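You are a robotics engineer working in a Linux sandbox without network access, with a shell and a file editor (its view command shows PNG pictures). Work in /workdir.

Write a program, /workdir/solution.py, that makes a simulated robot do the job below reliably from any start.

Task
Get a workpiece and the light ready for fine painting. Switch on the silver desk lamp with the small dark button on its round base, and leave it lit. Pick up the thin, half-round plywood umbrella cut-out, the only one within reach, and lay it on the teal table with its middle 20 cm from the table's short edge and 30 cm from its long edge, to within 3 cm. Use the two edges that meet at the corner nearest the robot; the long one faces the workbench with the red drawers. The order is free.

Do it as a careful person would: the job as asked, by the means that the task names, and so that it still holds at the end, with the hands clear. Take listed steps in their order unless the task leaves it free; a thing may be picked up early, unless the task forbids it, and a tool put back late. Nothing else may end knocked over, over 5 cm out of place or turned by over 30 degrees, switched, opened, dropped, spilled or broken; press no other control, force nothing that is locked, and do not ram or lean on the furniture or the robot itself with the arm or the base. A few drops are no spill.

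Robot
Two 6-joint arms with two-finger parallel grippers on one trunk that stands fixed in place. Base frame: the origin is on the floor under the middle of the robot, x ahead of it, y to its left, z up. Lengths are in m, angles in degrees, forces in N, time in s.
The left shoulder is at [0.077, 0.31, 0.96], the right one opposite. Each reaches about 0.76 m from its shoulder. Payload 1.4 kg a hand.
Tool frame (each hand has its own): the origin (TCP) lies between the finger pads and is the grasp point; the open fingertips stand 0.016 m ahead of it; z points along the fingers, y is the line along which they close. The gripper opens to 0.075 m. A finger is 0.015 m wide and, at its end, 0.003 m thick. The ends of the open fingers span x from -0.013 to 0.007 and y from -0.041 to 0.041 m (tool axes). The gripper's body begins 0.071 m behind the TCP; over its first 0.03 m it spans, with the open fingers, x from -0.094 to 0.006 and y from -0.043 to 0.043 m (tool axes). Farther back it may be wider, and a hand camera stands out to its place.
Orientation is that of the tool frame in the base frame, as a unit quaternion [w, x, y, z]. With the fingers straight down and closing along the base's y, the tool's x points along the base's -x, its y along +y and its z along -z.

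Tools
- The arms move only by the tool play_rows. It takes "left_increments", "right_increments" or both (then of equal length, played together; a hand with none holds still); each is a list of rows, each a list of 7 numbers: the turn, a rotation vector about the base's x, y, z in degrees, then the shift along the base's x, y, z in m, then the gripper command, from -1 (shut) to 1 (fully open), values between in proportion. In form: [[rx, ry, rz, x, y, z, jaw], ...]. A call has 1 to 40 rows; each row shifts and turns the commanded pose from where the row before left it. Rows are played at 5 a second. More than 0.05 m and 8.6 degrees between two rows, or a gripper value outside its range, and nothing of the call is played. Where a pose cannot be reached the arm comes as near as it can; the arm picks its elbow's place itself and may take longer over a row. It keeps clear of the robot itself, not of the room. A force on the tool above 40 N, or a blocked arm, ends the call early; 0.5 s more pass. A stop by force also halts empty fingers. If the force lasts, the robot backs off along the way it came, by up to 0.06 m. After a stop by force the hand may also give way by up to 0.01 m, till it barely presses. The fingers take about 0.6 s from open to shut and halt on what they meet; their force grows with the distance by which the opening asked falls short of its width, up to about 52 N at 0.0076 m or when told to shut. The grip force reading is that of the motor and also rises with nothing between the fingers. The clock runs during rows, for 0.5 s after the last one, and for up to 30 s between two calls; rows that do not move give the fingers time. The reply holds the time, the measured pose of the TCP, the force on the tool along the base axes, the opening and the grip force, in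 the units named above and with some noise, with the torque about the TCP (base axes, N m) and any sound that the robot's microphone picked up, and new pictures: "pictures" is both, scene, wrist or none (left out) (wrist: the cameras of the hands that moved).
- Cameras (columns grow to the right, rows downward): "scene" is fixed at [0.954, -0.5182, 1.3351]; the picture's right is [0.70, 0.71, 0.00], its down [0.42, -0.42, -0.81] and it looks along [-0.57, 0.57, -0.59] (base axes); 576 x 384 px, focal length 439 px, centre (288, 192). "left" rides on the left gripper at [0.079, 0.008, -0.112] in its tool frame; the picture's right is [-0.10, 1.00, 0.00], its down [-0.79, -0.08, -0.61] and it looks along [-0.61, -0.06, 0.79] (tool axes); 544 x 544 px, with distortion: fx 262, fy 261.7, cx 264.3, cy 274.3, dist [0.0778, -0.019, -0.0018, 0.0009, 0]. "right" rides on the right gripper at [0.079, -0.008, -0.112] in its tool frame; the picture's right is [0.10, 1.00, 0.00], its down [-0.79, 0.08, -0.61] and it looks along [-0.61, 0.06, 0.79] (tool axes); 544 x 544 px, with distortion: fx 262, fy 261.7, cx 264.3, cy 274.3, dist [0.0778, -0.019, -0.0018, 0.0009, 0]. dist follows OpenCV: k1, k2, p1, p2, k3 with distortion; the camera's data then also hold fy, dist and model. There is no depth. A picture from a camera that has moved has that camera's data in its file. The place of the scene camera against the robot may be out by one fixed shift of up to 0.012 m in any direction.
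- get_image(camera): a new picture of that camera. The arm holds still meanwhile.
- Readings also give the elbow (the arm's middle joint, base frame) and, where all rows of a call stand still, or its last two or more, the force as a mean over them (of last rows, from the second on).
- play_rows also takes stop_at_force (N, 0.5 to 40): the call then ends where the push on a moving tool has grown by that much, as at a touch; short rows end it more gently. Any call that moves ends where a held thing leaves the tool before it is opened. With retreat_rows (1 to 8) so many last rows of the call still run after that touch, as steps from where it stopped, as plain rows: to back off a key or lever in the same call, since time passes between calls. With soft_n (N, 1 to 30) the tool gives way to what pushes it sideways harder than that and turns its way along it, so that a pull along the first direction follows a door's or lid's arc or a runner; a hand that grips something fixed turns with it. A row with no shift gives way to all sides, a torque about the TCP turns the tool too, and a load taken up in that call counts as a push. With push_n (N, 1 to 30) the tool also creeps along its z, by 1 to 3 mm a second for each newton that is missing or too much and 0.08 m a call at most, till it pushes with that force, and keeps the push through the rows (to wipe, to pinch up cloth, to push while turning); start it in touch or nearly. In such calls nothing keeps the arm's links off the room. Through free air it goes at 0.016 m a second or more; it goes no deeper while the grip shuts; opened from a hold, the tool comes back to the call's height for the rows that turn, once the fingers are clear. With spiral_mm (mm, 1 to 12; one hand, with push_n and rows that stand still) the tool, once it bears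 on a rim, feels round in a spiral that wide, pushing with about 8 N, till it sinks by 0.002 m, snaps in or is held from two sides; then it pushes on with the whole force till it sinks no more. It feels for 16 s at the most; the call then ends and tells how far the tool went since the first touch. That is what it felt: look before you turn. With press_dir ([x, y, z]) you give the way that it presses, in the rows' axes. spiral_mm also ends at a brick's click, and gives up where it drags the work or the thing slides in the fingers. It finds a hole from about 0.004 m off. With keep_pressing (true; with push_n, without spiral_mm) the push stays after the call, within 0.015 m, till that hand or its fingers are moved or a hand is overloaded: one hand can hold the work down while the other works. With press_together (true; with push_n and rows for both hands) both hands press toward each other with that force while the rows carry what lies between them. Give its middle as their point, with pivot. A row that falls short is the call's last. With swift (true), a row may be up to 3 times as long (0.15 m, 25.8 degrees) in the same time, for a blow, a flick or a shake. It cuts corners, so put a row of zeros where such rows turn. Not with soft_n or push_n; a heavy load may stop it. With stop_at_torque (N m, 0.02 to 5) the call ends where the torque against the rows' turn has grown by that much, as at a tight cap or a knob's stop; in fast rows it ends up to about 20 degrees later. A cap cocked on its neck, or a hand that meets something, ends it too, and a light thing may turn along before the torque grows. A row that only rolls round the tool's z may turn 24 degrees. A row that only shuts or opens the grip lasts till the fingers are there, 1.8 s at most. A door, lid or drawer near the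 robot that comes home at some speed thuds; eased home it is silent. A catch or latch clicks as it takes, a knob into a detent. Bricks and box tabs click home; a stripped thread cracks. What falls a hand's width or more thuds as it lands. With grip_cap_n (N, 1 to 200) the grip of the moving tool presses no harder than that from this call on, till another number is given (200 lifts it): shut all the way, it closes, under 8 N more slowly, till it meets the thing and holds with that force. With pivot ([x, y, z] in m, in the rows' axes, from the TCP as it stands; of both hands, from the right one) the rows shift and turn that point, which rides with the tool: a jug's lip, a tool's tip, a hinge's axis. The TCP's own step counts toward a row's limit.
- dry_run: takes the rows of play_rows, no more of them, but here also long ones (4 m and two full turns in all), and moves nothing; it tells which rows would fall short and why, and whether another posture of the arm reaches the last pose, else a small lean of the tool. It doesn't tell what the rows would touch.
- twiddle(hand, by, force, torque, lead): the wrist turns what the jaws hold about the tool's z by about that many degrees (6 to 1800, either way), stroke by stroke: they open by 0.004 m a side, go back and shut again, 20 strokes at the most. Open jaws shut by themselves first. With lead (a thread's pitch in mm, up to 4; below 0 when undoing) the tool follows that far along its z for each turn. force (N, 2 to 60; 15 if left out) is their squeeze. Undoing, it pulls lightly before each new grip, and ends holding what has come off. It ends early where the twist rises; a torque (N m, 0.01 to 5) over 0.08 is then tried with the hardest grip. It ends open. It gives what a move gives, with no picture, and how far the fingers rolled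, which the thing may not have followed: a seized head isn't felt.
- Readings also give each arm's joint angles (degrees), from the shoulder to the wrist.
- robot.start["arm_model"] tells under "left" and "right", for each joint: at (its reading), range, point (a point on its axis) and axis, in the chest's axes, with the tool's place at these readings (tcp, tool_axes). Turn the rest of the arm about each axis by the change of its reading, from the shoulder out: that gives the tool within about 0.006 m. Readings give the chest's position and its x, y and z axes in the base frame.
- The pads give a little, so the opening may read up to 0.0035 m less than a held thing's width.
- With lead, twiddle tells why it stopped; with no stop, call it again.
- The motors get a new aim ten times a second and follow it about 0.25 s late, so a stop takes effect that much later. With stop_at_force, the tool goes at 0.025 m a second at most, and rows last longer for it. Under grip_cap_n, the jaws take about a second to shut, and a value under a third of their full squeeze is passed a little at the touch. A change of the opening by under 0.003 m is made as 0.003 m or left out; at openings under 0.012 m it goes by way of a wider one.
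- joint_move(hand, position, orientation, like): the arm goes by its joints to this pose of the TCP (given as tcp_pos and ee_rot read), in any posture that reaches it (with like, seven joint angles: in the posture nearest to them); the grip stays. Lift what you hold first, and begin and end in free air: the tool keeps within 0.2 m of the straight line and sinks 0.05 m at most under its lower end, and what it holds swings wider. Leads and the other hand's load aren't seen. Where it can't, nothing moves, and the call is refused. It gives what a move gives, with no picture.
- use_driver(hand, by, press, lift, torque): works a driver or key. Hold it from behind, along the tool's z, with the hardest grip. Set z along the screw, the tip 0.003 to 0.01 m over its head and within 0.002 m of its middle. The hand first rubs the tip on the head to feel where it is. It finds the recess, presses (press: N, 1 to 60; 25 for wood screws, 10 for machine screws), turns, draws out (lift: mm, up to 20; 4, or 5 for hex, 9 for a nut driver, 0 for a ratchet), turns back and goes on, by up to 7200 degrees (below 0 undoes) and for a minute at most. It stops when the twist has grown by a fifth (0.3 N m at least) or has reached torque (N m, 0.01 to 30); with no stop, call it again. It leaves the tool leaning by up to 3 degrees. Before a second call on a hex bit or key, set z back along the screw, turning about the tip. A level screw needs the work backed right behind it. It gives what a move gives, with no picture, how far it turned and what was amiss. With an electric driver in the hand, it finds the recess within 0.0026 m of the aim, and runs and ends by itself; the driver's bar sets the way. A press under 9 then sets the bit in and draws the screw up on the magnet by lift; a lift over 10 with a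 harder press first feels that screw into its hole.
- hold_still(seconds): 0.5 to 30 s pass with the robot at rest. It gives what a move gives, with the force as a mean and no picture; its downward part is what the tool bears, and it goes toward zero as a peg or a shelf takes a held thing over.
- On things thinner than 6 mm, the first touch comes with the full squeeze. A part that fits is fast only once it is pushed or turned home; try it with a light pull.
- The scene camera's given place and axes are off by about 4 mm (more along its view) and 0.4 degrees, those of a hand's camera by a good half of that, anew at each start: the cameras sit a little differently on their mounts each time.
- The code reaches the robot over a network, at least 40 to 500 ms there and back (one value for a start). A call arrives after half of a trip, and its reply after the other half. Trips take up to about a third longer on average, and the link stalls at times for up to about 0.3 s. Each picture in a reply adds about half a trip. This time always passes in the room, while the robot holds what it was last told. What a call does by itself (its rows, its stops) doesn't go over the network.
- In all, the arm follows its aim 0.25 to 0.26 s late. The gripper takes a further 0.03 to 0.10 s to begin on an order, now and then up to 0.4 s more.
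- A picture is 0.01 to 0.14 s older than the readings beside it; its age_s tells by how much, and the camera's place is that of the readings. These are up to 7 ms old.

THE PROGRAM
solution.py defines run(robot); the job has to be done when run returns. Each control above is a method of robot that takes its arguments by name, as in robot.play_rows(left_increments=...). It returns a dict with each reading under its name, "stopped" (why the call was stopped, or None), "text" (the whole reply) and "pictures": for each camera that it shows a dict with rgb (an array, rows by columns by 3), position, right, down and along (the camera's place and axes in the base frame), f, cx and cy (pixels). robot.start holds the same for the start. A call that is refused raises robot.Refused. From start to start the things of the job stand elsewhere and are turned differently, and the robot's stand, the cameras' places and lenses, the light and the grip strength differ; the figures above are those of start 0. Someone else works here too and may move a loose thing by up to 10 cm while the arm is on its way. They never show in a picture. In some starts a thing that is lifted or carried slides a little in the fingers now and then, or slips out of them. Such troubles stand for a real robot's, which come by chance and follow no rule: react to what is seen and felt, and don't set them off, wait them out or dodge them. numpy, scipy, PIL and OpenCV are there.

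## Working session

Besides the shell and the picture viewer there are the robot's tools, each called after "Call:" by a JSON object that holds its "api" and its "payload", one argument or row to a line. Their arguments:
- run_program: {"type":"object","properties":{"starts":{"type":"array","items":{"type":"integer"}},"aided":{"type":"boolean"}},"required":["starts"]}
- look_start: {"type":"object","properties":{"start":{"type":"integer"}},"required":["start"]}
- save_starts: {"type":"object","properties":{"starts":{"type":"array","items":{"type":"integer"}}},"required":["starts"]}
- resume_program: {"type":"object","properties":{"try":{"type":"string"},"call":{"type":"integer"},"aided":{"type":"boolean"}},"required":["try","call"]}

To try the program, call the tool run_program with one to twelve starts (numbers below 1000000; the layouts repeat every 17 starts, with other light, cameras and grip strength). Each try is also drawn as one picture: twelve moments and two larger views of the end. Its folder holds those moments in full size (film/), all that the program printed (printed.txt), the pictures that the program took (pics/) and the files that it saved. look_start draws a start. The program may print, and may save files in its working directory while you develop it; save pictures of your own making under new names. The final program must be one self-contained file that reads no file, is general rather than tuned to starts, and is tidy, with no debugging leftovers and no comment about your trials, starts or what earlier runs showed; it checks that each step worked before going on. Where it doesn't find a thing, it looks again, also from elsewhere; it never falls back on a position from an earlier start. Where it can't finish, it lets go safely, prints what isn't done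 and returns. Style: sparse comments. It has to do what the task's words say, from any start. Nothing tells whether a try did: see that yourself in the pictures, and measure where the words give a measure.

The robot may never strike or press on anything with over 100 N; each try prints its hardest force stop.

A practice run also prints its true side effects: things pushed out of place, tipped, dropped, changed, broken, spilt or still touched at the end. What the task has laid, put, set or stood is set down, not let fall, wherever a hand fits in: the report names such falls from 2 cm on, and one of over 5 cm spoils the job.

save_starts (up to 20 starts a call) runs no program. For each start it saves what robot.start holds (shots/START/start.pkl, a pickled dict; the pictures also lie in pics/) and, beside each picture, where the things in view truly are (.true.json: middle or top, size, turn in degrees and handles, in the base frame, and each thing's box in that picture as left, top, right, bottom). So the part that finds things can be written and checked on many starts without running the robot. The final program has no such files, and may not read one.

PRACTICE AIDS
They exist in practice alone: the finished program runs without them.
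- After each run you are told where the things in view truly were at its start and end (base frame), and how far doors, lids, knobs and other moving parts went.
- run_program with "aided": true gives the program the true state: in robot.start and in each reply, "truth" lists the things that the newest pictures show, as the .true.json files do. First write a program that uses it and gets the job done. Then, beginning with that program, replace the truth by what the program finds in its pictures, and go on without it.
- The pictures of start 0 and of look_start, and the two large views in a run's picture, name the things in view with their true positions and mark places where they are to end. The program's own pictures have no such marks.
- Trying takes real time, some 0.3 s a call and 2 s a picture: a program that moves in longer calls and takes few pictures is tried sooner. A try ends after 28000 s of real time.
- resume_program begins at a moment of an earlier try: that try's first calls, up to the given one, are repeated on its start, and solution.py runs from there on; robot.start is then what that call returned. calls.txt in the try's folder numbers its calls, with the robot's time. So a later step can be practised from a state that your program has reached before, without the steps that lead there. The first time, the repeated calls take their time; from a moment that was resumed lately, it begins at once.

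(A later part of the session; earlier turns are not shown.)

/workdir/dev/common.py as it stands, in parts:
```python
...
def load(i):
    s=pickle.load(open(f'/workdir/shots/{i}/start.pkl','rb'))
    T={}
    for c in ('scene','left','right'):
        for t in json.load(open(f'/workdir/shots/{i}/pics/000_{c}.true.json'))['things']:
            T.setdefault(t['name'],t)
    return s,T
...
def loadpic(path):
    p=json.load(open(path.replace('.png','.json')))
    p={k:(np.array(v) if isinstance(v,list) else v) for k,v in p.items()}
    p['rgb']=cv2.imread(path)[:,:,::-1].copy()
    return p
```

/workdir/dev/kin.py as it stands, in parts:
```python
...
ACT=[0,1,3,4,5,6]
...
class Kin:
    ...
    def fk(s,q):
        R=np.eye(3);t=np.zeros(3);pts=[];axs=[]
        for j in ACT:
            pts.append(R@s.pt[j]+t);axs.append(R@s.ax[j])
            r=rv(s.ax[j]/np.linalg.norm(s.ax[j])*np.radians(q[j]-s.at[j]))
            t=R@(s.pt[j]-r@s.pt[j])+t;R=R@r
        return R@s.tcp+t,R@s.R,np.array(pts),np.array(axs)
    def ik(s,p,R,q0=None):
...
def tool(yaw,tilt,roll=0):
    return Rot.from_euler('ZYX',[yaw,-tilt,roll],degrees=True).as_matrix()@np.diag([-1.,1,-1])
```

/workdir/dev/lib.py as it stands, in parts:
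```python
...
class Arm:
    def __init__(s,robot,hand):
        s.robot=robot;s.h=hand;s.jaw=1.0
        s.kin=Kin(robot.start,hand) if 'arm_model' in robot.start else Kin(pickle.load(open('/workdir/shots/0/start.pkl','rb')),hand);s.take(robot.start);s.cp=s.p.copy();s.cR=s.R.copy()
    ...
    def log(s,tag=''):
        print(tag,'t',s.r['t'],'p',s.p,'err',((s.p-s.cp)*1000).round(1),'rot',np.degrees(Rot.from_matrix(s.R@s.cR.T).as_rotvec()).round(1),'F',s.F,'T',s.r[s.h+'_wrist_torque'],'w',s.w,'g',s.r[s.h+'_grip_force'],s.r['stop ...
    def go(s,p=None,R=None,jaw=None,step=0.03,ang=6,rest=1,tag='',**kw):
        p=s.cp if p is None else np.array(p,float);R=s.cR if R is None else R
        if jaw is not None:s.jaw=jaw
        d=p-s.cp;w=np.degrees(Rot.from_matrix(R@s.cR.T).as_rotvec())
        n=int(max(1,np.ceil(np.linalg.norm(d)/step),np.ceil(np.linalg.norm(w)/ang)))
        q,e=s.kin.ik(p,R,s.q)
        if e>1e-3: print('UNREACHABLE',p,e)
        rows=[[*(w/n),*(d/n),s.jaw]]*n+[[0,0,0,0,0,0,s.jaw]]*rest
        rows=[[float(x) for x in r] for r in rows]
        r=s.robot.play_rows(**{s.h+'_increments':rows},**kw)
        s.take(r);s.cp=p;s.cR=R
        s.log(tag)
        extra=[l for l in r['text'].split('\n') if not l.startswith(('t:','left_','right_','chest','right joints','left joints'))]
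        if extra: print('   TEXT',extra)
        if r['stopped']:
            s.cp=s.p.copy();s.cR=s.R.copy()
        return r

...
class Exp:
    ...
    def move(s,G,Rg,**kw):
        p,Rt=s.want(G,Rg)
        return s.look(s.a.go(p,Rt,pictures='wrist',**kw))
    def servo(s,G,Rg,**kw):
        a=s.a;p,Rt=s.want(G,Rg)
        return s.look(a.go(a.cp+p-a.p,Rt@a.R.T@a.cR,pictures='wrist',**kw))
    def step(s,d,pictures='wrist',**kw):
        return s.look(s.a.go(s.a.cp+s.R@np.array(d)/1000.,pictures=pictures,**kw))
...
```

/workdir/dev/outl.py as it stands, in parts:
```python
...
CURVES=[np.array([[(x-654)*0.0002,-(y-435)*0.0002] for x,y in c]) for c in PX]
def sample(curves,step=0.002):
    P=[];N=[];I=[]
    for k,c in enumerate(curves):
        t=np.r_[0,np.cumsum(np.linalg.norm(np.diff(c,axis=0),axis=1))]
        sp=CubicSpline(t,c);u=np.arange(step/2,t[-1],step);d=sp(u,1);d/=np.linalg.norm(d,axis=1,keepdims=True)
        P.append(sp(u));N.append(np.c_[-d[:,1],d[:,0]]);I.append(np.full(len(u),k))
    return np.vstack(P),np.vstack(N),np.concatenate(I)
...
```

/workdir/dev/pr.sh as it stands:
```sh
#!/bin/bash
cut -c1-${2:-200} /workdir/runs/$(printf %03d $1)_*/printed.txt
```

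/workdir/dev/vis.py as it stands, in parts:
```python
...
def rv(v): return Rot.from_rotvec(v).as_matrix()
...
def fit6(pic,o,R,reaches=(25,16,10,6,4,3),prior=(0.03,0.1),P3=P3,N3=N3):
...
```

View /workdir/out/a.png

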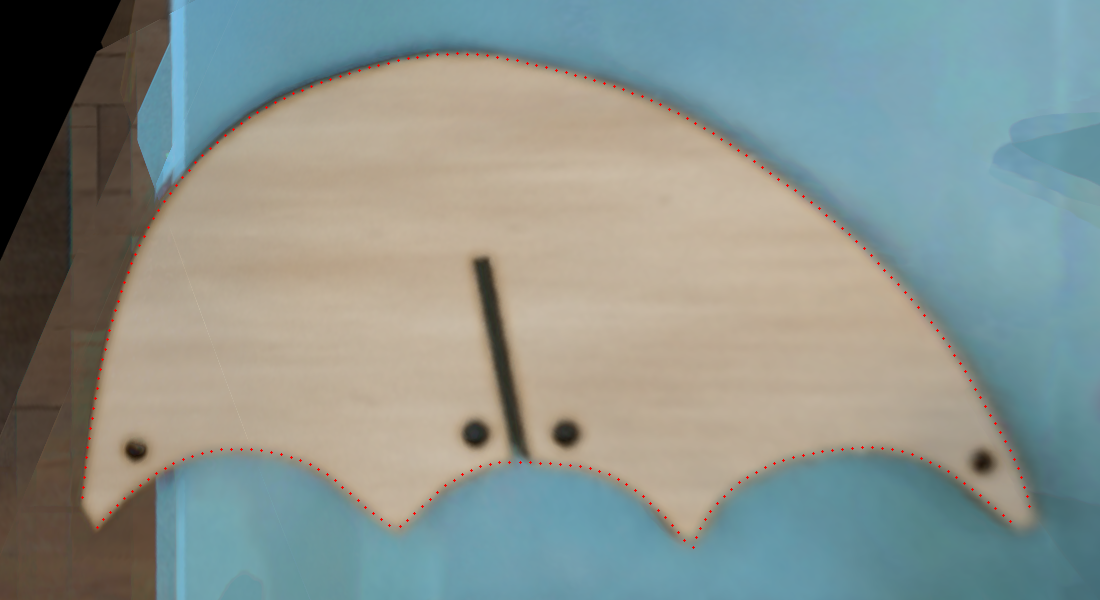

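```bash
cd /workdir/dev; python3 - <<'E'
import pickle,numpy as np
curves,_=pickle.load(open('ba.pkl','rb'))
s=open('outl.py').read()
a=s.index('PX=');b=s.index('def sample')
s=s[:a]+'MM='+repr([[tuple(float(v) for v in np.round(p*1000,1)) for p in c] for c in curves])+'\nCURVES=[np.array(c)/1000 for c in MM]\n'+s[b:]
open('outl.py','w').write(s)
E
python3 outl.py | grep -E '^2|area'
cat > t2.py <<'E'
from common import *
from vis import *
from scipy.spatial.transform import Rotation as Rot
CAM=np.array([0.079,-0.008,-0.112])
s,T=load(0);p=s['pictures']['right']
q=s['right_ee_rot'];Rt=Rot.from_quat(q[1:]+q[:1]).as_matrix()
A=Rt.T@np.c_[p['right'],p['down'],p['along']];c=Rt.T@(p['position']-s['right_tcp_pos']);print(A,c)
for i in range(17):
    s,T=load(i);p=s['pictures']['right'];q=s['right_ee_rot'];Rt=Rot.from_quat(q[1:]+q[:1]).as_matrix()
    print(i,Rt.T@(p['position']-s['right_tcp_pos']),Rt.T@p['along'],p['f'],p['cx'],p['cy'],p['dist'],s['right_gripper_width'])
o=np.array([0.657,-0.201,0.763]);R=rv([0,0,np.pi/4])
for k,w in zip((2,3,5,6,7,8,9,10,11),[.075]*7+[0,0]):
    p=loadpic(f'../runs/003_start0/pics/{k:03d}_right.png');o,R,info=fit6(p,o,R)
    Rt=np.c_[p['right'],p['down'],p['along']]@A.T;tcp=p['position']-Rt@c
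    print(k,round(info['good'],2),round(info['rms'],2),[(R.T@(tcp+Rt@[0.005,g*w/2,0.016]-o)*1000).round(1) for g in(-1,1)])
E
python3 t2.py
```

```text
area 11674.105792607128 com -7.287973688721931 -0.8524313451597474
2 [ 27. -49.] [ 81. -11.] D 65.6 dir 35 a 1 1
2 [ 25. -46.] [77. -5.] D 65.7 dir 39 a 0 0
2 [ 23. -44.] [73. -0.] D 65.8 dir 41 a 1 0
2 [ 21. -42.] [69.  4.] D 65.9 dir 44 a 2 1
2 [ 19. -40.] [64.  9.] D 66.3 dir 47 a 2 3
2 [ 17. -38.] [58. 15.] D 66.8 dir 52 a 3 3
2 [ 14. -36.] [51. 20.] D 67.5 dir 57 a 4 3
2 [ 11. -35.] [45. 24.] D 68.3 dir 60 a 7 7
2 [  9. -34.] [38. 30.] D 70.1 dir 65 a 10 10
2 [  6. -33.] [30. 35.] D 72.4 dir 71 a 10 11
2 [  3. -33.] [25. 37.] D 73.9 dir 72 a 13 10
2 [ -0. -33.] [31. 34.] D 73.9 dir 65 a 22 5
2 [ -3. -33.] [ 9. 44.] D 77.4 dir 80 a 7 7
2 [ -7. -32.] [ 4. 45.] D 78.4 dir 83 a 7 7
2 [-10. -32.] [-22.  49.] D 82.5 dir 99 a 4 5
2 [-12. -33.] [-31.  48.] D 82.8 dir 103 a 0 1
2 [-15. -34.] [-45.  44.] D 83.0 dir 111 a 2 2
2 [-18. -35.] [-58.  38.] D 83.3 dir 119 a 2 2
2 [-20. -37.] [-89.  -8.] D 74.0 dir 157 a 31 9
2 [-23. -39.] [-87.  -3.] D 73.8 dir 151 a 20 13
2 [-25. -41.] [-87.  -2.] D 73.1 dir 148 a 15 15
2 [-27. -43.] [-88.  -6.] D 70.9 dir 149 a 16 16
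2 [-30. -45.] [-89.  -9.] D 69.2 dir 149 a 17 18
[[ 0.0984 -0.7858 -0.6106]
 [ 0.9951  0.0791  0.0587]
 [ 0.0023 -0.6134  0.7897]] [ 0.0793 -0.0074 -0.1119]
0 [ 0.0793 -0.0074 -0.1119] [-0.6106  0.0587  0.7897] 262.0 264.3 274.3 [ 0.0778 -0.019  -0.0018  0.0009  0.    ] 0.0749
1 [ 0.0793 -0.0085 -0.1116] [-0.6092  0.0598  0.7908] 262.0 264.3 274.3 [ 0.0778 -0.019  -0.0018  0.0009  0.    ] 0.075
2 [ 0.0793 -0.0068 -0.112 ] [-0.6093  0.0579  0.7909] 262.0 264.3 274.3 [ 0.0778 -0.019  -0.0018  0.0009  0.    ] 0.075
3 [ 0.0801 -0.0081 -0.1119] [-0.6089  0.0596  0.791 ] 262.0 264.3 274.3 [ 0.0778 -0.019  -0.0018  0.0009  0.    ] 0.075
4 [ 0.0789 -0.0083 -0.1119] [-0.6096  0.0597  0.7905] 262.0 264.3 274.3 [ 0.0778 -0.019  -0.0018  0.0009  0.    ] 0.075
5 [ 0.0787 -0.0078 -0.1117] [-0.6095  0.0599  0.7905] 262.0 264.3 274.3 [ 0.0778 -0.019  -0.0018  0.0009  0.    ] 0.0751
6 [ 0.0785 -0.0073 -0.1119] [-0.6087  0.0619  0.791 ] 262.0 264.3 274.3 [ 0.0778 -0.019  -0.0018  0.0009  0.    ] 0.0749
7 [ 0.08   -0.0074 -0.1118] [-0.6077  0.0604  0.7918] 262.0 264.3 274.3 [ 0.0778 -0.019  -0.0018  0.0009  0.    ] 0.075
8 [ 0.0786 -0.0083 -0.1119] [-0.6086  0.0613  0.7911] 262.0 264.3 274.3 [ 0.0778 -0.019  -0.0018  0.0009  0.    ] 0.0749
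9 [ 0.0803 -0.0081 -0.1116] [-0.6088  0.0604  0.7909] 262.0 264.3 274.3 [ 0.0778 -0.019  -0.0018  0.0009  0.    ] 0.075
10 [ 0.0785 -0.0077 -0.112 ] [-0.6069  0.0607  0.7925] 262.0 264.3 274.3 [ 0.0778 -0.019  -0.0018  0.0009  0.    ] 0.0751
11 [ 0.0791 -0.0075 -0.1122] [-0.608   0.0607  0.7917] 262.0 264.3 274.3 [ 0.0778 -0.019  -0.0018  0.0009  0.    ] 0.0751
12 [ 0.0803 -0.0075 -0.112 ] [-0.6105  0.0598  0.7898] 262.0 264.3 274.3 [ 0.0778 -0.019  -0.0018  0.0009  0.    ] 0.075
13 [ 0.08   -0.0088 -0.1116] [-0.6097  0.0582  0.7905] 262.0 264.3 274.3 [ 0.0778 -0.019  -0.0018  0.0009  0.    ] 0.075
14 [ 0.079  -0.0083 -0.1118] [-0.6093  0.0603  0.7907] 262.0 264.3 274.3 [ 0.0778 -0.019  -0.0018  0.0009  0.    ] 0.075
15 [ 0.0789 -0.0079 -0.1118] [-0.6106  0.0597  0.7897] 262.0 264.3 274.3 [ 0.0778 -0.019  -0.0018  0.0009  0.    ] 0.075
16 [ 0.0793 -0.007  -0.1119] [-0.6084  0.0599  0.7913] 262.0 264.3 274.3 [ 0.0778 -0.019  -0.0018  0.0009  0.    ] 0.075
2 0.94 0.29 [array([-39.5,  -8.5,  83.5]), array([-0.4, 55.5, 84.5])]
3 0.74 0.33 [array([  5.1, -39.2,  24.5]), array([46.3, 23.5, 23.8])]
5 0.72 0.3 [array([ 13.3, -40.7,   7.8]), array([54.8, 21.8,  7. ])]
6 0.71 0.35 [array([ 14.8, -41.2,   7.8]), array([56.7, 21. ,  7.4])]
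7 0.71 0.39 [array([ 12.5, -39.5,  -0.7]), array([54.2, 22.7, -1.2])]
8 0.72 0.38 [array([ 13.1, -40. ,  -1.4]), array([54.9, 22.2, -1.8])]
9 0.7 0.41 [array([ 14. , -40.7,  -1.3]), array([55.9, 21.5, -1.7])]
10 0.64 0.39 [array([39.9, -3.9, -1. ]), array([39.9, -3.9, -1. ])]
11 0.63 0.37 [array([35.2, -0.7, -1. ]), array([35.2, -0.7, -1. ])]
```

```bash
cd /workdir; python3 - <<'E'
s=open('dev/lib.py').read()
s=s.replace("        s.log(tag)\n","        s.hist.append((s.q.copy(),q.copy(),s.p.copy(),p.copy(),s.F.copy()));pickle.dump(s.hist,open('hist_%s.pkl'%s.h,'wb'))\n        if s.verbose: s.log(tag)\n")
s=s.replace("s.robot=robot;s.h=hand;","s.robot=robot;s.hist=[];s.verbose=True;s.h=hand;")
open('dev/lib.py','w').write(s)
E
cat > solution.py <<'E'
import sys,os
sys.path.insert(0,'/workdir/dev')
from lib import *
def run(robot):
    a=Arm(robot,'right');e=Exp(robot,a);a.verbose=False
    a.go([0.42,-0.22,0.93],tool(10,20),jaw=-1)
    e.move([-20,10,80],tool(-30,25))
    for P,d in (([10,-58],[2,7,0]),([-4,-56],[0,7,0]),([-20,-58],[-2,7,0]),([17,-60],[3,6,0]),([-62,-52],[0,7,0])):
        Rg=tool(-20,28)
        print('probe',P)
        e.move(P+[20],Rg)
        e.servo(P+[8],Rg)
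        e.step([0,0,-17],step=0.003)
        for k in range(4):
            e.step(d,step=0.002)
        a.go(a.p+[0,-0.004,0.04],step=0.01)
E
```

```text
(no output)
```

Call:
{"api": "run_program", "payload": {
  "starts": [5],
  "aided": true
}}

```text
start 5: the program ran to its end; ended at 73 s after 42 calls; force stops 0; side effects: none; picture: runs/006_start5/film.png
truly, at the start (base frame, m): desk lamp switch middle [0.333, 0.143, 0.782], slid to -0.0 (shut 0.0, open 0.002); wooden umbrella middle [0.559, -0.127, 0.761], turned 45.0 degrees; craft table middle [1.426, 0.413, 0.739], turned 45.0 degrees; desk lamp middle [0.395, 0.085, 0.988], turned 80.0 degrees; desk lamp cord middle [0.475, 0.277, 0.768]; desk lamp plug middle [0.553, 0.366, 0.845], turned 45.0 degrees; art brush middle [0.712, -0.114, 0.853], turned 44.0 degrees; art brush middle [0.721, -0.123, 0.853], turned 46.0 degrees; ink pad middle [0.672, -0.248, 0.768], turned 45.0 degrees; brush pot middle [0.728, -0.106, 0.818], turned 45.0 degrees; water jug middle [0.742, 0.078, 0.865], turned -115.0 degrees; glue bottle middle [0.75, 0.254, 0.847], turned 55.0 degrees
truly, at the end (base frame, m): desk lamp switch middle [0.333, 0.143, 0.782], slid to -0.0 (shut 0.0, open 0.002); wooden umbrella middle [0.558, -0.126, 0.761], turned 45.0 degrees; craft table middle [1.426, 0.413, 0.739], turned 45.0 degrees; desk lamp middle [0.395, 0.085, 0.988], turned 80.0 degrees; ink pad middle [0.672, -0.248, 0.768], turned 45.0 degrees; art brush middle [0.712, -0.114, 0.853], turned 44.0 degrees; art brush middle [0.721, -0.123, 0.853], turned 46.0 degrees; brush pot middle [0.728, -0.106, 0.818], turned 45.0 degrees; desk lamp cord middle [0.475, 0.277, 0.768]; rubber stamp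 middle [0.771, -0.347, 0.799], turned 45.0 degrees; desk lamp plug middle [0.553, 0.366, 0.845], turned 45.0 degrees; rinsing glass middle [0.813, -0.064, 0.806], turned 45.0 degrees; water jug middle [0.742, 0.078, 0.865], turned -115.0 degrees; stirring stick middle [0.912, -0.163, 0.761], turned 125.0 degrees; gift card middle [0.94, -0.304, 0.76], turned 53.0 degrees; glue bottle middle [0.75, 0.254, 0.847], turned 55.0 degrees
truly, parts that move: desk lamp switch slides from 0 (shut) to 2 (open) mm: -0 at the start, -0 to -0 on the way, -0 at the end

   fit [ 0.5551 -0.1379  0.7592] [-3.   5.  48.7] 0.64 tips [ 18.6 -55.9  23.1] [ 18.6 -55.9  23.1] true [0.558, -0.126, 0.761] 45.0 0
   fit [ 0.559  -0.1373  0.7601] [-2.7  4.7 48.6] 0.67 tips [ 12.5 -55.2   2.2] [ 12.5 -55.2   2.2] true [0.558, -0.126, 0.761] 45.0 0
   fit [ 0.5584 -0.1367  0.7598] [-2.8  4.8 48.6] 0.61 tips [ 17.5 -57.9  -4.8] [ 17.5 -57.9  -4.8] true [0.558, -0.126, 0.761] 45.0 0
   fit [ 0.5577 -0.1354  0.7596] [-2.7  4.8 48.7] 0.61 tips [ 17.5 -57.9  -4.6] [ 17.5 -57.9  -4.6] true [0.558, -0.126, 0.761] 45.0 0
   fit [ 0.5575 -0.1344  0.7597] [-2.5  4.8 48.8] 0.61 tips [ 17.1 -57.9  -4.4] [ 17.1 -57.9  -4.4] true [0.558, -0.126, 0.761] 45.0 0
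   fit [ 0.557  -0.1345  0.7603] [-2.6  4.9 48.8] 0.62 tips [ 17.6 -58.   -4.6] [ 17.6 -58.   -4.6] true [0.558, -0.126, 0.761] 45.0 0
   fit [ 0.5568 -0.1342  0.7603] [-2.5  5.  48.9] 0.62 tips [ 17.6 -58.3  -4.3] [ 17.6 -58.3  -4.3] true [0.558, -0.126, 0.761] 45.0 0
probe [-62, -52]
   fit [ 0.5551 -0.2026  0.8245] [-4.9 33.4 86.6] 0.29 tips [  6.4 -18.4 -36.3] [  6.4 -18.4 -36.3] true [0.558, -0.126, 0.761] 45.0 0
UNREACHABLE [ 0.6098 -0.2565  0.8582] 0.060271658676074064
   TEXT ["right hand out of reach, approached as far as the arm can: row 4 (row 4: the arm can't take that pose from this posture; short by 0.005 m and 3.0 degrees)"]
   fit [ 0.5493 -0.2146  0.8264] [-19.7  33.5  84.6] 0.3 tips [ -7.4 -29.4 -20.6] [ -7.4 -29.4 -20.6] true [0.558, -0.126, 0.761] 45.0 0
UNREACHABLE [ 0.6071 -0.266   0.8443] 0.05879444954298504
   fit [ 0.5135 -0.207   0.8267] [-11.   47.7  85.9] 0.14 tips [-26.1 -73.7  -9.4] [-26.1 -73.7  -9.4] true [0.558, -0.126, 0.761] 45.0 0
UNREACHABLE [ 0.6007 -0.2652  0.8469] 0.04985068351651043
   fit [ 0.4974 -0.2348  0.8525] [-10.7  44.8  73.9] 0.18 tips [ 34.3 -82.7 -19.3] [ 34.3 -82.7 -19.3] true [0.558, -0.126, 0.761] 45.0 0
UNREACHABLE [ 0.5943 -0.2631  0.849 ] 0.05150218446878008
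   fit [ 0.4912 -0.2369  0.8546] [-12.6  43.7  75.3] 0.16 tips [ 36.5 -82.8 -20.7] [ 36.5 -82.8 -20.7] true [0.558, -0.126, 0.761] 45.0 0
UNREACHABLE [ 0.5878 -0.2612  0.8508] 0.04925727782581433
   fit [ 0.4841 -0.2343  0.8548] [-13.   43.6  76.5] 0.12 tips [ 33.9 -83.3 -21.3] [ 33.9 -83.3 -21.3] true [0.558, -0.126, 0.761] 45.0 0
UNREACHABLE [ 0.5813 -0.2594  0.8527] 0.04458966837853891
   fit [ 0.4727 -0.2318  0.8574] [-13.7  42.9  76.8] 0.08 tips [ 33.1 -88.4 -20.8] [ 33.1 -88.4 -20.8] true [0.558, -0.126, 0.761] 45.0 0
UNREACHABLE [ 0.551  -0.2418  0.8557] 0.027091004865074965
```

```bash
cd /workdir; dev/pr.sh 6 400 | sed -E 's/tips (\[[^]]*\]) \[[^]]*\]/tip \1/'
```

```text
   fit [ 0.5543 -0.1409  0.7552] [-3.6  4.6 48.5] 0.99 tip [-17.2  14.5  87.6] true [0.559, -0.127, 0.761] 45.0 0
probe [10, -58]
   fit [ 0.5567 -0.1408  0.7593] [-2.8  4.8 48.6] 0.66 tip [  8.6 -59.9  25.5] true [0.559, -0.127, 0.761] 45.0 0
   fit [ 0.5582 -0.1391  0.7591] [-2.7  4.8 48.7] 0.68 tip [  6.5 -56.2   3.4] true [0.559, -0.127, 0.761] 45.0 0
   fit [ 0.5582 -0.1379  0.7586] [-2.5  4.8 48.7] 0.66 tip [  7.3 -56.3  -4.5] true [0.559, -0.127, 0.761] 45.0 0
   fit [ 0.5572 -0.136   0.7586] [-2.6  4.7 48.9] 0.65 tip [  7.1 -56.2  -4.5] true [0.559, -0.127, 0.761] 45.0 0
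   fit [ 0.5568 -0.1357  0.7586] [-2.5  4.8 48.9] 0.66 tip [  7.3 -56.1  -4.2] true [0.559, -0.127, 0.761] 45.0 0
   fit [ 0.5567 -0.1349  0.7584] [-2.4  4.8 48.9] 0.65 tip [  6.8 -56.2  -4. ] true [0.559, -0.127, 0.761] 45.0 0
   fit [ 0.5563 -0.1349  0.7588] [-2.3  5.  48.9] 0.66 tip [  7.  -56.5  -4.2] true [0.559, -0.127, 0.761] 45.0 0
probe [-4, -56]
   fit [ 0.5576 -0.1385  0.7586] [-2.7  4.8 48.6] 0.91 tip [ -4.7 -49.4  10.4] true [0.559, -0.127, 0.761] 45.0 0
   fit [ 0.557  -0.1389  0.7581] [-2.4  4.7 48.7] 0.75 tip [ -2.8 -57.9  12.6] true [0.559, -0.127, 0.761] 45.0 0
   fit [ 0.5615 -0.1348  0.7538] [-0.4  4.7 48.7] 0.55 tip [ -7.3 -59.1  12.7] true [0.559, -0.127, 0.761] 45.0 0
   fit [ 0.5565 -0.1358  0.7578] [-2.7  4.8 48.7] 0.84 tip [ -4.9 -57.   -0.8] true [0.559, -0.127, 0.761] 45.0 0
   fit [ 0.5565 -0.135   0.7573] [-2.8  4.8 48.7] 0.93 tip [ -6.6 -50.   -4.3] true [0.559, -0.127, 0.761] 45.0 0
   fit [ 0.5567 -0.135   0.7574] [-2.7  4.8 48.8] 0.86 tip [ -6.7 -42.6  -4.6] true [0.559, -0.127, 0.761] 45.0 0
   fit [ 0.5559 -0.134   0.7574] [-2.8  4.7 48.7] 0.75 tip [ -5.1 -37.1  -4.6] true [0.558, -0.126, 0.761] 45.0 0
probe [-20, -58]
   fit [ 0.5535 -0.1383  0.7567] [-2.8  4.9 48.5] 0.96 tip [-14.2 -57.3  29.6] true [0.558, -0.126, 0.761] 45.0 0
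   fit [ 0.5534 -0.1374  0.7565] [-2.7  5.  48.4] 0.93 tip [-19.5 -58.4  11.4] true [0.558, -0.126, 0.761] 45.0 0
   fit [ 0.5543 -0.1362  0.7558] [-2.6  5.  48.4] 0.92 tip [-21.4 -59.6  -4.7] true [0.558, -0.126, 0.761] 45.0 0
   fit [ 0.5531 -0.1341  0.7555] [-2.7  5.  48.6] 0.91 tip [-21.3 -59.8  -4.8] true [0.558, -0.126, 0.761] 45.0 0
   fit [ 0.5529 -0.1337  0.7549] [-2.7  5.  48.5] 0.88 tip [-21.3 -59.8  -4.5] true [0.558, -0.126, 0.761] 45.0 0
   fit [ 0.5525 -0.1338  0.7548] [-2.7  5.1 48.5] 0.83 tip [-21.2 -59.5  -4.3] true [0.558, -0.126, 0.761] 45.0 0
   fit [ 0.5523 -0.1334  0.7545] [-2.7  5.1 48.5] 0.86 tip [-22.6 -54.9  -4.5] true [0.558, -0.126, 0.761] 45.0 0
probe [17, -60]
   fit [ 0.5551 -0.1379  0.7592] [-3.   5.  48.7] 0.64 tip [ 18.6 -55.9  23.1] true [0.558, -0.126, 0.761] 45.0 0
   fit [ 0.559  -0.1373  0.7601] [-2.7  4.7 48.6] 0.67 tip [ 12.5 -55.2   2.2] true [0.558, -0.126, 0.761] 45.0 0
   fit [ 0.5584 -0.1367  0.7598] [-2.8  4.8 48.6] 0.61 tip [ 17.5 -57.9  -4.8] true [0.558, -0.126, 0.761] 45.0 0
   fit [ 0.5577 -0.1354  0.7596] [-2.7  4.8 48.7] 0.61 tip [ 17.5 -57.9  -4.6] true [0.558, -0.126, 0.761] 45.0 0
   fit [ 0.5575 -0.1344  0.7597] [-2.5  4.8 48.8] 0.61 tip [ 17.1 -57.9  -4.4] true [0.558, -0.126, 0.761] 45.0 0
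   fit [ 0.557  -0.1345  0.7603] [-2.6  4.9 48.8] 0.62 tip [ 17.6 -58.   -4.6] true [0.558, -0.126, 0.761] 45.0 0
   fit [ 0.5568 -0.1342  0.7603] [-2.5  5.  48.9] 0.62 tip [ 17.6 -58.3  -4.3] true [0.558, -0.126, 0.761] 45.0 0
probe [-62, -52]
   fit [ 0.5551 -0.2026  0.8245] [-4.9 33.4 86.6] 0.29 tip [  6.4 -18.4 -36.3] true [0.558, -0.126, 0.761] 45.0 0
UNREACHABLE [ 0.6098 -0.2565  0.8582] 0.060271658676074064
   TEXT ["right hand out of reach, approached as far as the arm can: row 4 (row 4: the arm can't take that pose from this posture; short by 0.005 m and 3.0 degrees)"]
   fit [ 0.5493 -0.2146  0.8264] [-19.7  33.5  84.6] 0.3 tip [ -7.4 -29.4 -20.6] true [0.558, -0.126, 0.761] 45.0 0
UNREACHABLE [ 0.6071 -0.266   0.8443] 0.05879444954298504
   fit [ 0.5135 -0.207   0.8267] [-11.   47.7  85.9] 0.14 tip [-26.1 -73.7  -9.4] true [0.558, -0.126, 0.761] 45.0 0
UNREACHABLE [ 0.6007 -0.2652  0.8469] 0.04985068351651043
   fit [ 0.4974 -0.2348  0.8525] [-10.7  44.8  73.9] 0.18 tip [ 34.3 -82.7 -19.3] true [0.558, -0.126, 0.761] 45.0 0
UNREACHABLE [ 0.5943 -0.2631  0.849 ] 0.05150218446878008
   fit [ 0.4912 -0.2369  0.8546] [-12.6  43.7  75.3] 0.16 tip [ 36.5 -82.8 -20.7] true [0.558, -0.126, 0.761] 45.0 0
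UNREACHABLE [ 0.5878 -0.2612  0.8508] 0.04925727782581433
   fit [ 0.4841 -0.2343  0.8548] [-13.   43.6  76.5] 0.12 tip [ 33.9 -83.3 -21.3] true [0.558, -0.126, 0.761] 45.0 0
UNREACHABLE [ 0.5813 -0.2594  0.8527] 0.04458966837853891
   fit [ 0.4727 -0.2318  0.8574] [-13.7  42.9  76.8] 0.08 tip [ 33.1 -88.4 -20.8] true [0.558, -0.126, 0.761] 45.0 0
UNREACHABLE [ 0.551  -0.2418  0.8557] 0.027091004865074965
```

```bash
cd /workdir; cat > solution.py <<'E'
import sys,os
sys.path.insert(0,'/workdir/dev')
from lib import *
def run(robot):
    a=Arm(robot,'right');a.verbose=False
    a.go([0.42,-0.25,0.93],tool(10,20),jaw=-1)
    rng=np.random.default_rng(0)
    p0=np.array([0.60,-0.2,0.86]);R0=tool(10,35)
    a.go(p0,R0)
    q0=a.kin.ik(p0,R0,a.q)[0]
    for k in range(50):
        q=q0.copy();q[ACT]+=rng.normal(size=6)*(2.0 if k<25 else 1.0)
        p,R,_,_=a.kin.fk(q)
        a.go(p,R,step=0.01,ang=2,rest=1 if k%2 else 3)
        print((a.q-a.kin.ik(p,R,a.q)[0])[ACT].round(1),(a.q-a.hist[-2][0])[ACT].round(1),((a.p-p)*1000).round(1),a.r['t'])
E
```

```text
(no output)
```

Call:
{"api": "run_program", "payload": {
  "starts": [0,7,27]
}}

```text
start 0: the program ran to its end; ended at 90 s after 52 calls; force stops 0; side effects: none; picture: runs/007_start0/film.png
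truly, at the start (base frame, m): desk lamp switch middle [0.44, 0.109, 0.782], slid to -0.0 (shut 0.0, open 0.002); wooden umbrella middle [0.657, -0.201, 0.761], turned 45.0 degrees; craft table middle [1.532, 0.377, 0.739], turned 45.0 degrees; desk lamp middle [0.501, 0.049, 0.988], turned 79.0 degrees; desk lamp cord middle [0.582, 0.242, 0.768]; desk lamp plug middle [0.659, 0.331, 0.845], turned 45.0 degrees
truly, at the end (base frame, m): desk lamp switch middle [0.44, 0.109, 0.782], slid to -0.0 (shut 0.0, open 0.002); wooden umbrella middle [0.657, -0.201, 0.761], turned 45.0 degrees; craft table middle [1.532, 0.377, 0.739], turned 45.0 degrees; art brush middle [0.818, -0.149, 0.853], turned 44.0 degrees; art brush middle [0.827, -0.158, 0.853], turned 46.0 degrees; ink pad middle [0.778, -0.283, 0.768], turned 45.0 degrees; brush pot middle [0.834, -0.142, 0.818], turned 45.0 degrees; desk lamp middle [0.501, 0.049, 0.988], turned 79.0 degrees; rubber stamp middle [0.877, -0.382, 0.799], turned 45.0 degrees; rinsing glass middle [0.919, -0.099, 0.806], turned 45.0 degrees; water jug middle [0.849, 0.042, 0.865], turned -115.0 degrees; stirring stick middle [1.018, -0.198, 0.761], turned 125.0 degrees; desk lamp cord middle [0.582, 0.242, 0.768]; desk lamp plug middle [0.659, 0.331, 0.845], turned 45.0 degrees
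truly, parts that move: desk lamp switch slides from 0 (shut) to 2 (open) mm: -0 at the start, -0 to -0 on the way, -0 at the end
3 -1.4 -4.2 -1.2 -3.3] [-1.3 -3.6  5.4] 43.4
[ 0.1  0.2  0.3  0.2  0.5 -0.2] [-4.1  0.1 -1.8  0.9 -1.8  1.7] [-2.  -0.9 -4.3] 45.2
[-0.3 -1.1 -0.  -0.3 -0.1 -0.4] [3.2 0.8 0.8 3.6 4.3 1.6] [ 4.7 -1.6 11.4] 47.3
[ 0.1 -0.7 -0.1  0.4  0.3  0.1] [-5.1  0.2  0.6 -0.5 -1.6 -1.1] [ 1.2 -0.1  7.3] 49.1
[-0.3  0.7  0.   0.6  0.6 -0.2] [ 5.  -1.7 -4.3 -0.9 -2.1  1.1] [-2.2 -4.9 -8.7] 52.1
[ 0.1 -0.1 -0.5  0.7 -0.1  0.2] [-0.5  0.   2.4 -0.2  0.9 -3.2] [0.1 1.9 2.7] 53.6
[-0.2  0.1  0.   0.5 -0.3 -0.3] [ 0.3  0.   0.2 -2.   0.3  0.7] [-1.9 -1.6 -2.2] 55.2
[ 0.1  0.1 -0.4 -0.   0.1  0.3] [-0.6 -0.1  2.6  1.8  0.  -0.6] [1.9 1.6 1.1] 56.8
[-0.3 -1.   0.5  0.2 -0.2 -0.3] [1.8 0.  0.1 0.3 0.5 1.2] [-0.9 -2.8  5.4] 58.5
[0.2 0.2 0.7 0.  0.4 0.1] [-0.5  0.1 -2.3  0.8 -2.2 -0.2] [-3.5  0.1 -5.8] 59.9
[-0.1  0.8 -0.1  0.1 -0.4 -0.4] [-1.1 -0.3  1.3 -1.1  0.7  0.3] [-1.5  0.3 -7. ] 61.5
[ 0.1 -1.2  0.1 -0.1  0.5  0.3] [-0.1  0.5 -0.1 -0.5 -0.6 -1.1] [ 2.   0.4 10. ] 62.8
[-0.4  0.3  0.7 -0.2 -0.  -0.3] [1.1 0.  0.  2.  0.1 0.1] [-2.2 -3.5 -5.9] 64.4
[-0.  -0.4  0.   1.   0.2 -0.4] [-1.2  0.  -1.1 -1.1 -0.1  1.2] [-3.1 -0.9  1.3] 65.6
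[-0.6  0.6 -0.2  0.3 -0.6 -0.4] [ 0.7 -0.1  0.6 -1.3  0.3  0.6] [-0.5 -4.  -5.3] 67.2
[-0.1 -1.   0.3 -0.3 -0.3 -0. ] [-0.2  1.2 -0.4  1.2  0.6 -0.4] [1.7 0.6 7.7] 68.5
[-0.1  0.8  0.2 -0.4 -0.3 -0. ] [-0.1 -1.1 -0.2  2.4  0.1 -2.6] [-0.8  0.3 -7.8] 70.3
[ 0.1 -0.4 -0.3  0.5 -0.4 -0.4] [-0.5  0.1 -0.1 -0.8  1.   1.5] [-0.2  1.4  4.1] 71.4
[-0.1  1.  -0.1  0.8 -0.2 -0.5] [ 0.  -0.3  0.  -2.5  0.4  1.7] [ -3.9  -1.4 -10.8] 73.2
[ 0.2  0.8  0.9 -0.1  0.7  0.2] [-0.5 -0.4 -0.1 -0.4 -3.4 -2.1] [ -4.7  -0.4 -12.3] 74.6
[-0.4 -0.1 -0.4  0.2 -0.5 -0.3] [ 2.  -0.1  1.3  0.8  3.7  0.9] [ 1.7 -2.   2.8] 76.5
[ 0.1 -1.1  0.7  0.2  0.6 -0. ] [-1.2  1.9 -0.1 -0.8 -0.5  0. ] [-1.4 -0.8  6.3] 77.9
[-0.3  0.8 -0.2  0.1  0.3 -0.1] [ 1.  -1.5  0.3  2.  -1.1  0.1] [ 0.2 -4.6 -6.3] 79.7
[ 0.1 -1.1  0.7  0.2  0.3 -0. ] [-1.5  1.3 -0.6 -1.2 -0.4 -0.4] [-2.8 -0.9  5.1] 81.0
[-0.3  0.5  0.2  0.3  0.3  0.1] [ 0.5  0.1 -0.5  0.4 -0.4 -0.4] [-2.  -3.8 -6.1] 82.6
[-0.3  0.2  0.3  0.3 -0.1 -0.3] [ 2.7 -0.1  0.  -1.2  0.   0.4] [-2.2 -3.6 -4.2] 84.0
[ 0.1  1.1 -0.1  0.3 -0.3 -0.2] [-2.3 -0.9 -0.9  2.8  1.3 -0.2] [-2.7  0.8 -9.6] 86.0
[0.  0.6 0.4 0.5 0.6 0. ] [-0.3 -0.2 -1.2 -1.1 -0.6 -0.4] [-4.3 -1.8 -9.3] 87.1
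[ 0.2 -0.6 -0.6  0.8 -0.2 -0.6] [-0.3  0.   0.8 -1.3  0.9  1.1] [0.6 2.  7.8] 88.9
[-0.  -0.5 -0.7 -0.1  0.2 -0.3] [-0.5  0.   0.8  0.9 -1.5  0.4] [4.6 0.  8.2] 90.1

start 7: the program ran to its end; ended at 101 s after 52 calls; force stops 0; side effects: none; picture: runs/007_start7/film.png
truly, at the start (base frame, m): desk lamp switch middle [0.368, 0.108, 0.782], slid to -0.0 (shut 0.0, open 0.002); wooden umbrella middle [0.597, -0.199, 0.761], turned 45.0 degrees; craft table middle [1.461, 0.377, 0.739], turned 45.0 degrees; desk lamp cord middle [0.511, 0.241, 0.768]; desk lamp plug middle [0.588, 0.331, 0.845], turned 45.0 degrees; desk lamp middle [0.431, 0.05, 0.988], turned 80.0 degrees; ball of twine middle [0.764, 0.382, 0.795], turned 45.0 degrees; glue bottle middle [0.785, 0.219, 0.847], turned 55.0 degrees; art brush middle [0.747, -0.149, 0.853], turned 44.0 degrees; art brush middle [0.756, -0.158, 0.853], turned 46.0 degrees; ink pad middle [0.707, -0.283, 0.768], turned 45.0 degrees
truly, at the end (base frame, m): desk lamp switch middle [0.368, 0.108, 0.782], slid to -0.0 (shut 0.0, open 0.002); wooden umbrella middle [0.597, -0.199, 0.761], turned 45.0 degrees; craft table middle [1.461, 0.377, 0.739], turned 45.0 degrees; art brush middle [0.747, -0.149, 0.853], turned 44.0 degrees; art brush middle [0.756, -0.158, 0.853], turned 46.0 degrees; ink pad middle [0.707, -0.283, 0.768], turned 45.0 degrees; brush pot middle [0.764, -0.142, 0.818], turned 45.0 degrees; desk lamp cord middle [0.511, 0.241, 0.768]; desk lamp plug middle [0.588, 0.331, 0.845], turned 45.0 degrees; desk lamp middle [0.431, 0.05, 0.988], turned 80.0 degrees; rinsing glass middle [0.849, -0.099, 0.806], turned 45.0 degrees; rubber stamp middle [0.806, -0.382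, 0.799], turned 45.0 degrees; water jug middle [0.778, 0.042, 0.865], turned -115.0 degrees; stirring stick middle [0.947, -0.198, 0.761], turned 125.0 degrees; tumbler middle [0.976, -0.085, 0.806], turned 45.0 degrees; ball of twine middle [0.764, 0.382, 0.795], turned 45.0 degrees
truly, parts that move: desk lamp switch slides from 0 (shut) to 2 (open) mm: -0 at the start, -0 to -0 on the way, -0 at the end
1.6 -3.2] [-0.6 -3.6  3.7] 47.9
[ 0.1  0.6 -0.4  0.6  0.4 -0.2] [-4.1 -0.1 -1.5  0.6 -1.8  1.4] [-1.2 -0.6 -5.2] 49.8
[-0.3 -0.5 -0.9  0.5 -0.5 -0.5] [3.2 1.  0.6 4.1 4.  1.5] [ 4.1 -0.8  8.7] 52.2
[ 0.1 -0.3 -0.6  0.9  0.1  0.3] [-5.1  0.   1.  -0.9 -1.4 -0.8] [0.7 0.5 5. ] 54.1
[-0.3  1.3 -0.4  1.1  0.1 -0.3] [ 5.  -1.6 -4.2 -0.8 -2.4  0.8] [ -3.7  -4.5 -12.2] 57.3
[ 0.2  0.5 -0.9  0.4 -0.3  0.4] [-0.4  0.   2.4 -1.   1.2 -2.9] [1.5 3.8 0.8] 59.1
[-0.1  0.6 -0.6  1.  -0.2 -0.4] [ 0.3 -0.1  0.  -1.3  0.6  0.4] [-1.9 -0.7 -3.9] 60.9
[ 0.1  0.8 -0.6  0.3 -0.   0.3] [-0.7  0.1  3.   1.6 -0.2 -0.5] [ 0.2  1.2 -3.8] 62.6
[-0.2 -0.4 -0.   0.5 -0.1 -0.3] [ 1.9  0.  -0.2  0.3  0.7  1.2] [-1.  -1.6  2.6] 64.6
[ 0.2  0.6 -0.4  0.6  0.5  0.1] [-0.6 -0.1 -2.9  1.1 -2.2 -0.2] [-1.2  0.3 -4. ] 66.2
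[ 0.1  1.4 -1.5  1.3 -0.3 -0.2] [-0.9 -0.1  1.  -0.5  0.7  0.5] [-0.8  2.1 -6.3] 68.0
[ 0.2 -0.7 -0.6  0.6  0.4  0.3] [-0.2  0.3  0.6 -1.  -0.8 -1.3] [2.1 1.3 9.1] 69.5
[-0.3  0.6 -0.3  0.5 -0.  -0.1] [ 1.1 -0.1 -0.3  2.   0.2  0.3] [-1.  -2.1 -4.8] 71.3
[ 0.2  0.1 -0.4  1.   0.1 -0.5] [-1.1  0.1 -0.5 -1.7 -0.2  0.9] [-2.2  1.2  0.2] 72.7
[-0.5  1.  -1.3  1.3 -0.6 -0.3] [ 0.6 -0.1 -0.1 -0.4  0.5  0.8] [ 0.4 -2.7 -3.9] 74.5
[-0.  -0.7 -0.3 -0.1 -0.3  0.3] [-0.2  1.1  0.1  0.5  0.5 -0.2] [2.6 1.4 7.1] 76.0
[ 0.   1.  -0.4  0.3 -0.2  0.4] [-0.1 -1.2 -0.2  2.9  0.2 -2.5] [-1.9  1.4 -7.6] 78.0
[ 0.2 -0.2 -0.7  1.1 -0.3 -0.4] [-0.5  0.   0.1 -0.9  1.   1.1] [-1.1  2.4  3.6] 79.4
[-0.   1.2 -0.5  1.  -0.4 -0.4] [ 0.  -0.3  0.  -3.   0.1  1.8] [ -3.5   0.  -10.3] 81.4
[ 0.1  1.  -0.6  0.9  0.5  0.5] [-0.7 -0.3 -1.2  0.4 -3.4 -1.9] [-2.   0.2 -8. ] 83.0
[-0.3  0.3 -1.1  0.6 -0.2 -0.4] [2.2 0.1 2.1 0.2 4.2 0.5] [ 3.  -1.5  2.6] 85.2
[ 0.1 -0.4 -0.3  1.   0.2 -0.1] [-1.3  2.2 -0.4 -0.3 -1.2  0. ] [-1.2  0.   4.4] 86.8
[-0.2  0.9 -0.7  0.4  0.3 -0.1] [ 1.1 -2.2  0.8  1.4 -0.7  0.2] [ 1.1 -2.6 -4.5] 88.7
[ 0.2 -0.3 -0.4  1.1  0.2 -0. ] [-1.5  2.1 -1.2 -0.6 -0.5 -0.4] [-1.5  0.3  3.4] 90.3
[-0.3  1.1 -0.8  1.   0.5  0.2] [ 0.4 -0.2 -0.4  0.2 -0.1 -0.3] [-1.  -4.  -7.1] 92.1
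[-0.2  0.8 -0.6  0.8  0.1 -0.2] [ 2.8  0.   0.1 -1.3  0.1  0.4] [-1.1 -2.9 -5.7] 93.7
[ 0.1  1.5 -0.7  0.9 -0.4 -0.1] [-2.4 -1.1 -0.6  2.8  0.9 -0.2] [ -2.8   1.5 -11. ] 95.9
[0.1 0.7 0.2 0.4 0.4 0.3] [-0.2 -0.6 -0.8 -1.8 -0.7 -0.2] [-3.8  0.2 -8.6] 97.2
[ 0.1 -0.4 -1.3  1.2 -0.6 -0.4] [-0.5  0.2  0.3 -0.7  0.7  1. ] [1.4 2.8 9.2] 99.2
[ 0.2 -0.2 -1.5  0.6  0.3 -0.3] [-0.2  0.   0.7  1.1 -1.   0.2] [4.7 1.7 9. ] 100.5

start 27: the program ran to its end; ended at 92 s after 52 calls; force stops 0; side effects: none; picture: runs/007_start27/film.png
truly, at the start (base frame, m): desk lamp switch middle [0.368, 0.037, 0.782], slid to -0.0 (shut 0.0, open 0.002); wooden umbrella middle [0.583, -0.261, 0.761], turned 45.0 degrees; craft table middle [1.461, 0.307, 0.739], turned 45.0 degrees; desk lamp middle [0.431, -0.021, 0.988], turned 80.0 degrees; desk lamp cord middle [0.511, 0.171, 0.768]; desk lamp plug middle [0.588, 0.26, 0.845], turned 45.0 degrees; water jug middle [0.778, -0.028, 0.865], turned -115.0 degrees; glue bottle middle [0.785, 0.148, 0.847], turned 55.0 degrees
truly, at the end (base frame, m): desk lamp switch middle [0.368, 0.037, 0.782], slid to -0.0 (shut 0.0, open 0.002); wooden umbrella middle [0.583, -0.261, 0.761], turned 45.0 degrees; craft table middle [1.461, 0.307, 0.739], turned 45.0 degrees; desk lamp middle [0.431, -0.021, 0.988], turned 80.0 degrees; art brush middle [0.747, -0.22, 0.853], turned 44.0 degrees; art brush middle [0.756, -0.229, 0.853], turned 46.0 degrees; brush pot middle [0.764, -0.212, 0.818], turned 45.0 degrees; ink pad middle [0.707, -0.354, 0.768], turned 45.0 degrees; desk lamp cord middle [0.511, 0.171, 0.768]; rinsing glass middle [0.849, -0.17, 0.806], turned 45.0 degrees; water jug middle [0.778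, -0.028, 0.865], turned -115.0 degrees; desk lamp plug middle [0.588, 0.26, 0.845], turned 45.0 degrees; rubber stamp middle [0.806, -0.453, 0.799], turned 45.0 degrees; stirring stick middle [0.948, -0.269, 0.761], turned 125.0 degrees; glue bottle middle [0.785, 0.148, 0.847], turned 55.0 degrees; gift card middle [0.976, -0.41, 0.76], turned 53.0 degrees
truly, parts that move: desk lamp switch slides from 0 (shut) to 2 (open) mm: -0 at the start, -0 to -0 on the way, -0 at the end
2.5 -3.9 -1.4 -3.6] [ 0.1 -3.7  3.7] 44.2
[ 0.2  0.6  0.3  0.1  0.6 -0.3] [-4.  -0.1 -1.   0.6 -1.7  1.7] [-3.1 -0.2 -7.7] 46.0
[-0.2 -0.8 -0.2 -0.1 -0.1 -0.3] [3.2 0.8 0.6 4.  4.2 1.8] [ 3.1 -0.8  7.9] 48.2
[ 0.2  0.1 -1.2  1.1  0.5  0.2] [-5.1  0.7 -0.3 -0.1 -1.4 -1.1] [1.8 0.1 3.9] 50.0
[-0.2  1.5 -0.5  0.7  0.4 -0.2] [ 5.  -1.8 -3.8 -1.4 -2.5  1. ] [ -1.9  -4.1 -12.3] 53.0
[ 0.1  0.5 -0.9  0.5 -0.5  0.4] [-0.6 -0.2  2.6 -0.5  0.7 -3. ] [ 0.7  2.8 -0.6] 54.6
[-0.2  0.7 -0.7  0.9 -0.  -0.1] [ 0.3  0.  -0.2 -1.5  1.   0.7] [-0.9 -1.8 -3.9] 56.2
[ 0.3  0.7 -1.1  0.6  0.2  0.1] [-0.4 -0.1  2.6  2.  -0.2 -1. ] [ 1.4  2.6 -0.6] 57.9
[-0.3 -0.3 -0.4  0.6 -0.3 -0.3] [1.6 0.1 0.  0.1 0.3 1.4] [ 0.8 -1.6  4.6] 59.7
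[0.3 0.5 0.1 0.3 0.4 0.2] [-0.4 -0.2 -2.1  0.7 -2.1 -0.1] [-2.9  1.2 -6.2] 61.1
[ 0.2  0.8 -0.4  0.5 -0.2 -0.1] [-0.9 -0.6  1.6 -1.   0.9  0.5] [-1.8  2.4 -5.8] 62.7
[ 0.2 -0.7 -0.2  0.6  0.4  0.3] [-0.3  0.9  0.  -0.2 -0.9 -1.5] [-0.4  0.8  6.7] 64.1
[-0.1  0.6  0.1  0.2 -0.   0. ] [ 1.2 -0.1 -0.4  1.7  0.2  0.5] [-2.2 -1.3 -6.7] 65.7
[ 0.1 -0.  -0.2  0.7 -0.  -0.3] [-1.3  0.  -0.7 -1.7 -0.3  1. ] [-2.1  0.9 -0.2] 66.9
[-0.4  1.1 -1.1  1.1 -0.2 -0.2] [ 0.8  0.   0.  -0.3  1.   0.7] [-0.3 -2.7 -5.5] 68.6
[ 0.  -0.5 -0.1  0.1 -0.3 -0. ] [-0.3  1.2  0.   0.9  0.1 -0.6] [0.9 1.1 5.8] 70.0
[-0.1  0.8 -0.  -0.5 -0.1 -0. ] [-0.2 -1.5  0.   1.8  0.3 -2.6] [ 0.6  0.3 -6.8] 71.8
[-0.  -0.3 -0.4  0.4 -0.5 -0.4] [-0.6  0.1  0.  -0.8  0.7  1.5] [0.6 1.7 4.6] 73.0
[-0.1  1.1 -0.2  0.7 -0.3 -0.2] [ 0.1 -0.3  0.  -2.5  0.4  1.9] [ -3.4  -0.5 -10.3] 74.8
[0.2 0.9 0.3 0.2 0.6 0.4] [-0.5 -0.4 -0.6  0.  -3.4 -2.1] [-3.  -0.4 -9.8] 76.2
[-0.4  0.  -0.9  0.6 -0.4 -0.4] [2.  0.  1.5 0.9 3.9 0.6] [ 2.1 -1.8  3.8] 78.2
[ 0.1 -1.   0.5  0.3  0.3 -0. ] [-1.2  1.9  0.2 -1.  -0.9  0.1] [-2.5 -0.1  4.8] 79.6
[-0.1  0.6 -0.2  0.2  0.3 -0. ] [ 1.2 -1.9  0.4  1.9 -0.8  0.2] [-0.4 -2.4 -4.6] 81.4
[ 0.1 -0.8  0.3  0.7  0.3 -0.2] [-1.7  1.9 -1.  -0.8 -0.4 -0.7] [-2.6 -0.7  4.4] 82.8
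[-0.4  0.7  0.   0.2  0.5  0.1] [ 0.4 -0.1 -0.2 -0.2 -0.2 -0.2] [-1.6 -5.4 -7.1] 84.6
[-0.4  0.4  0.2  0.6 -0.  -0.1] [ 2.7  0.   0.  -0.8 -0.1  0.6] [-3.3 -4.6 -6.2] 86.0
[ 0.1  0.9  0.3  0.  -0.2  0.1] [-2.2 -1.3 -0.4  2.2  1.3 -0.1] [ -3.6   1.4 -10.6] 88.0
[ 0.3  0.5 -0.2  0.9  0.6  0.3] [-0.1 -0.2 -2.1 -0.4 -0.7 -0.5] [-3.6  0.3 -5.1] 89.2
[ 0.2 -0.8 -0.4  0.7 -0.2 -0.1] [-0.5  0.   1.5 -1.8  0.9  1.4] [0.2 2.2 8. ] 91.0
[ 0.2 -0.5 -0.5  0.3  0.4 -0.2] [-0.3  0.1  0.8  1.4 -1.3  0. ] [1.8 1.  6.8] 92.2
```

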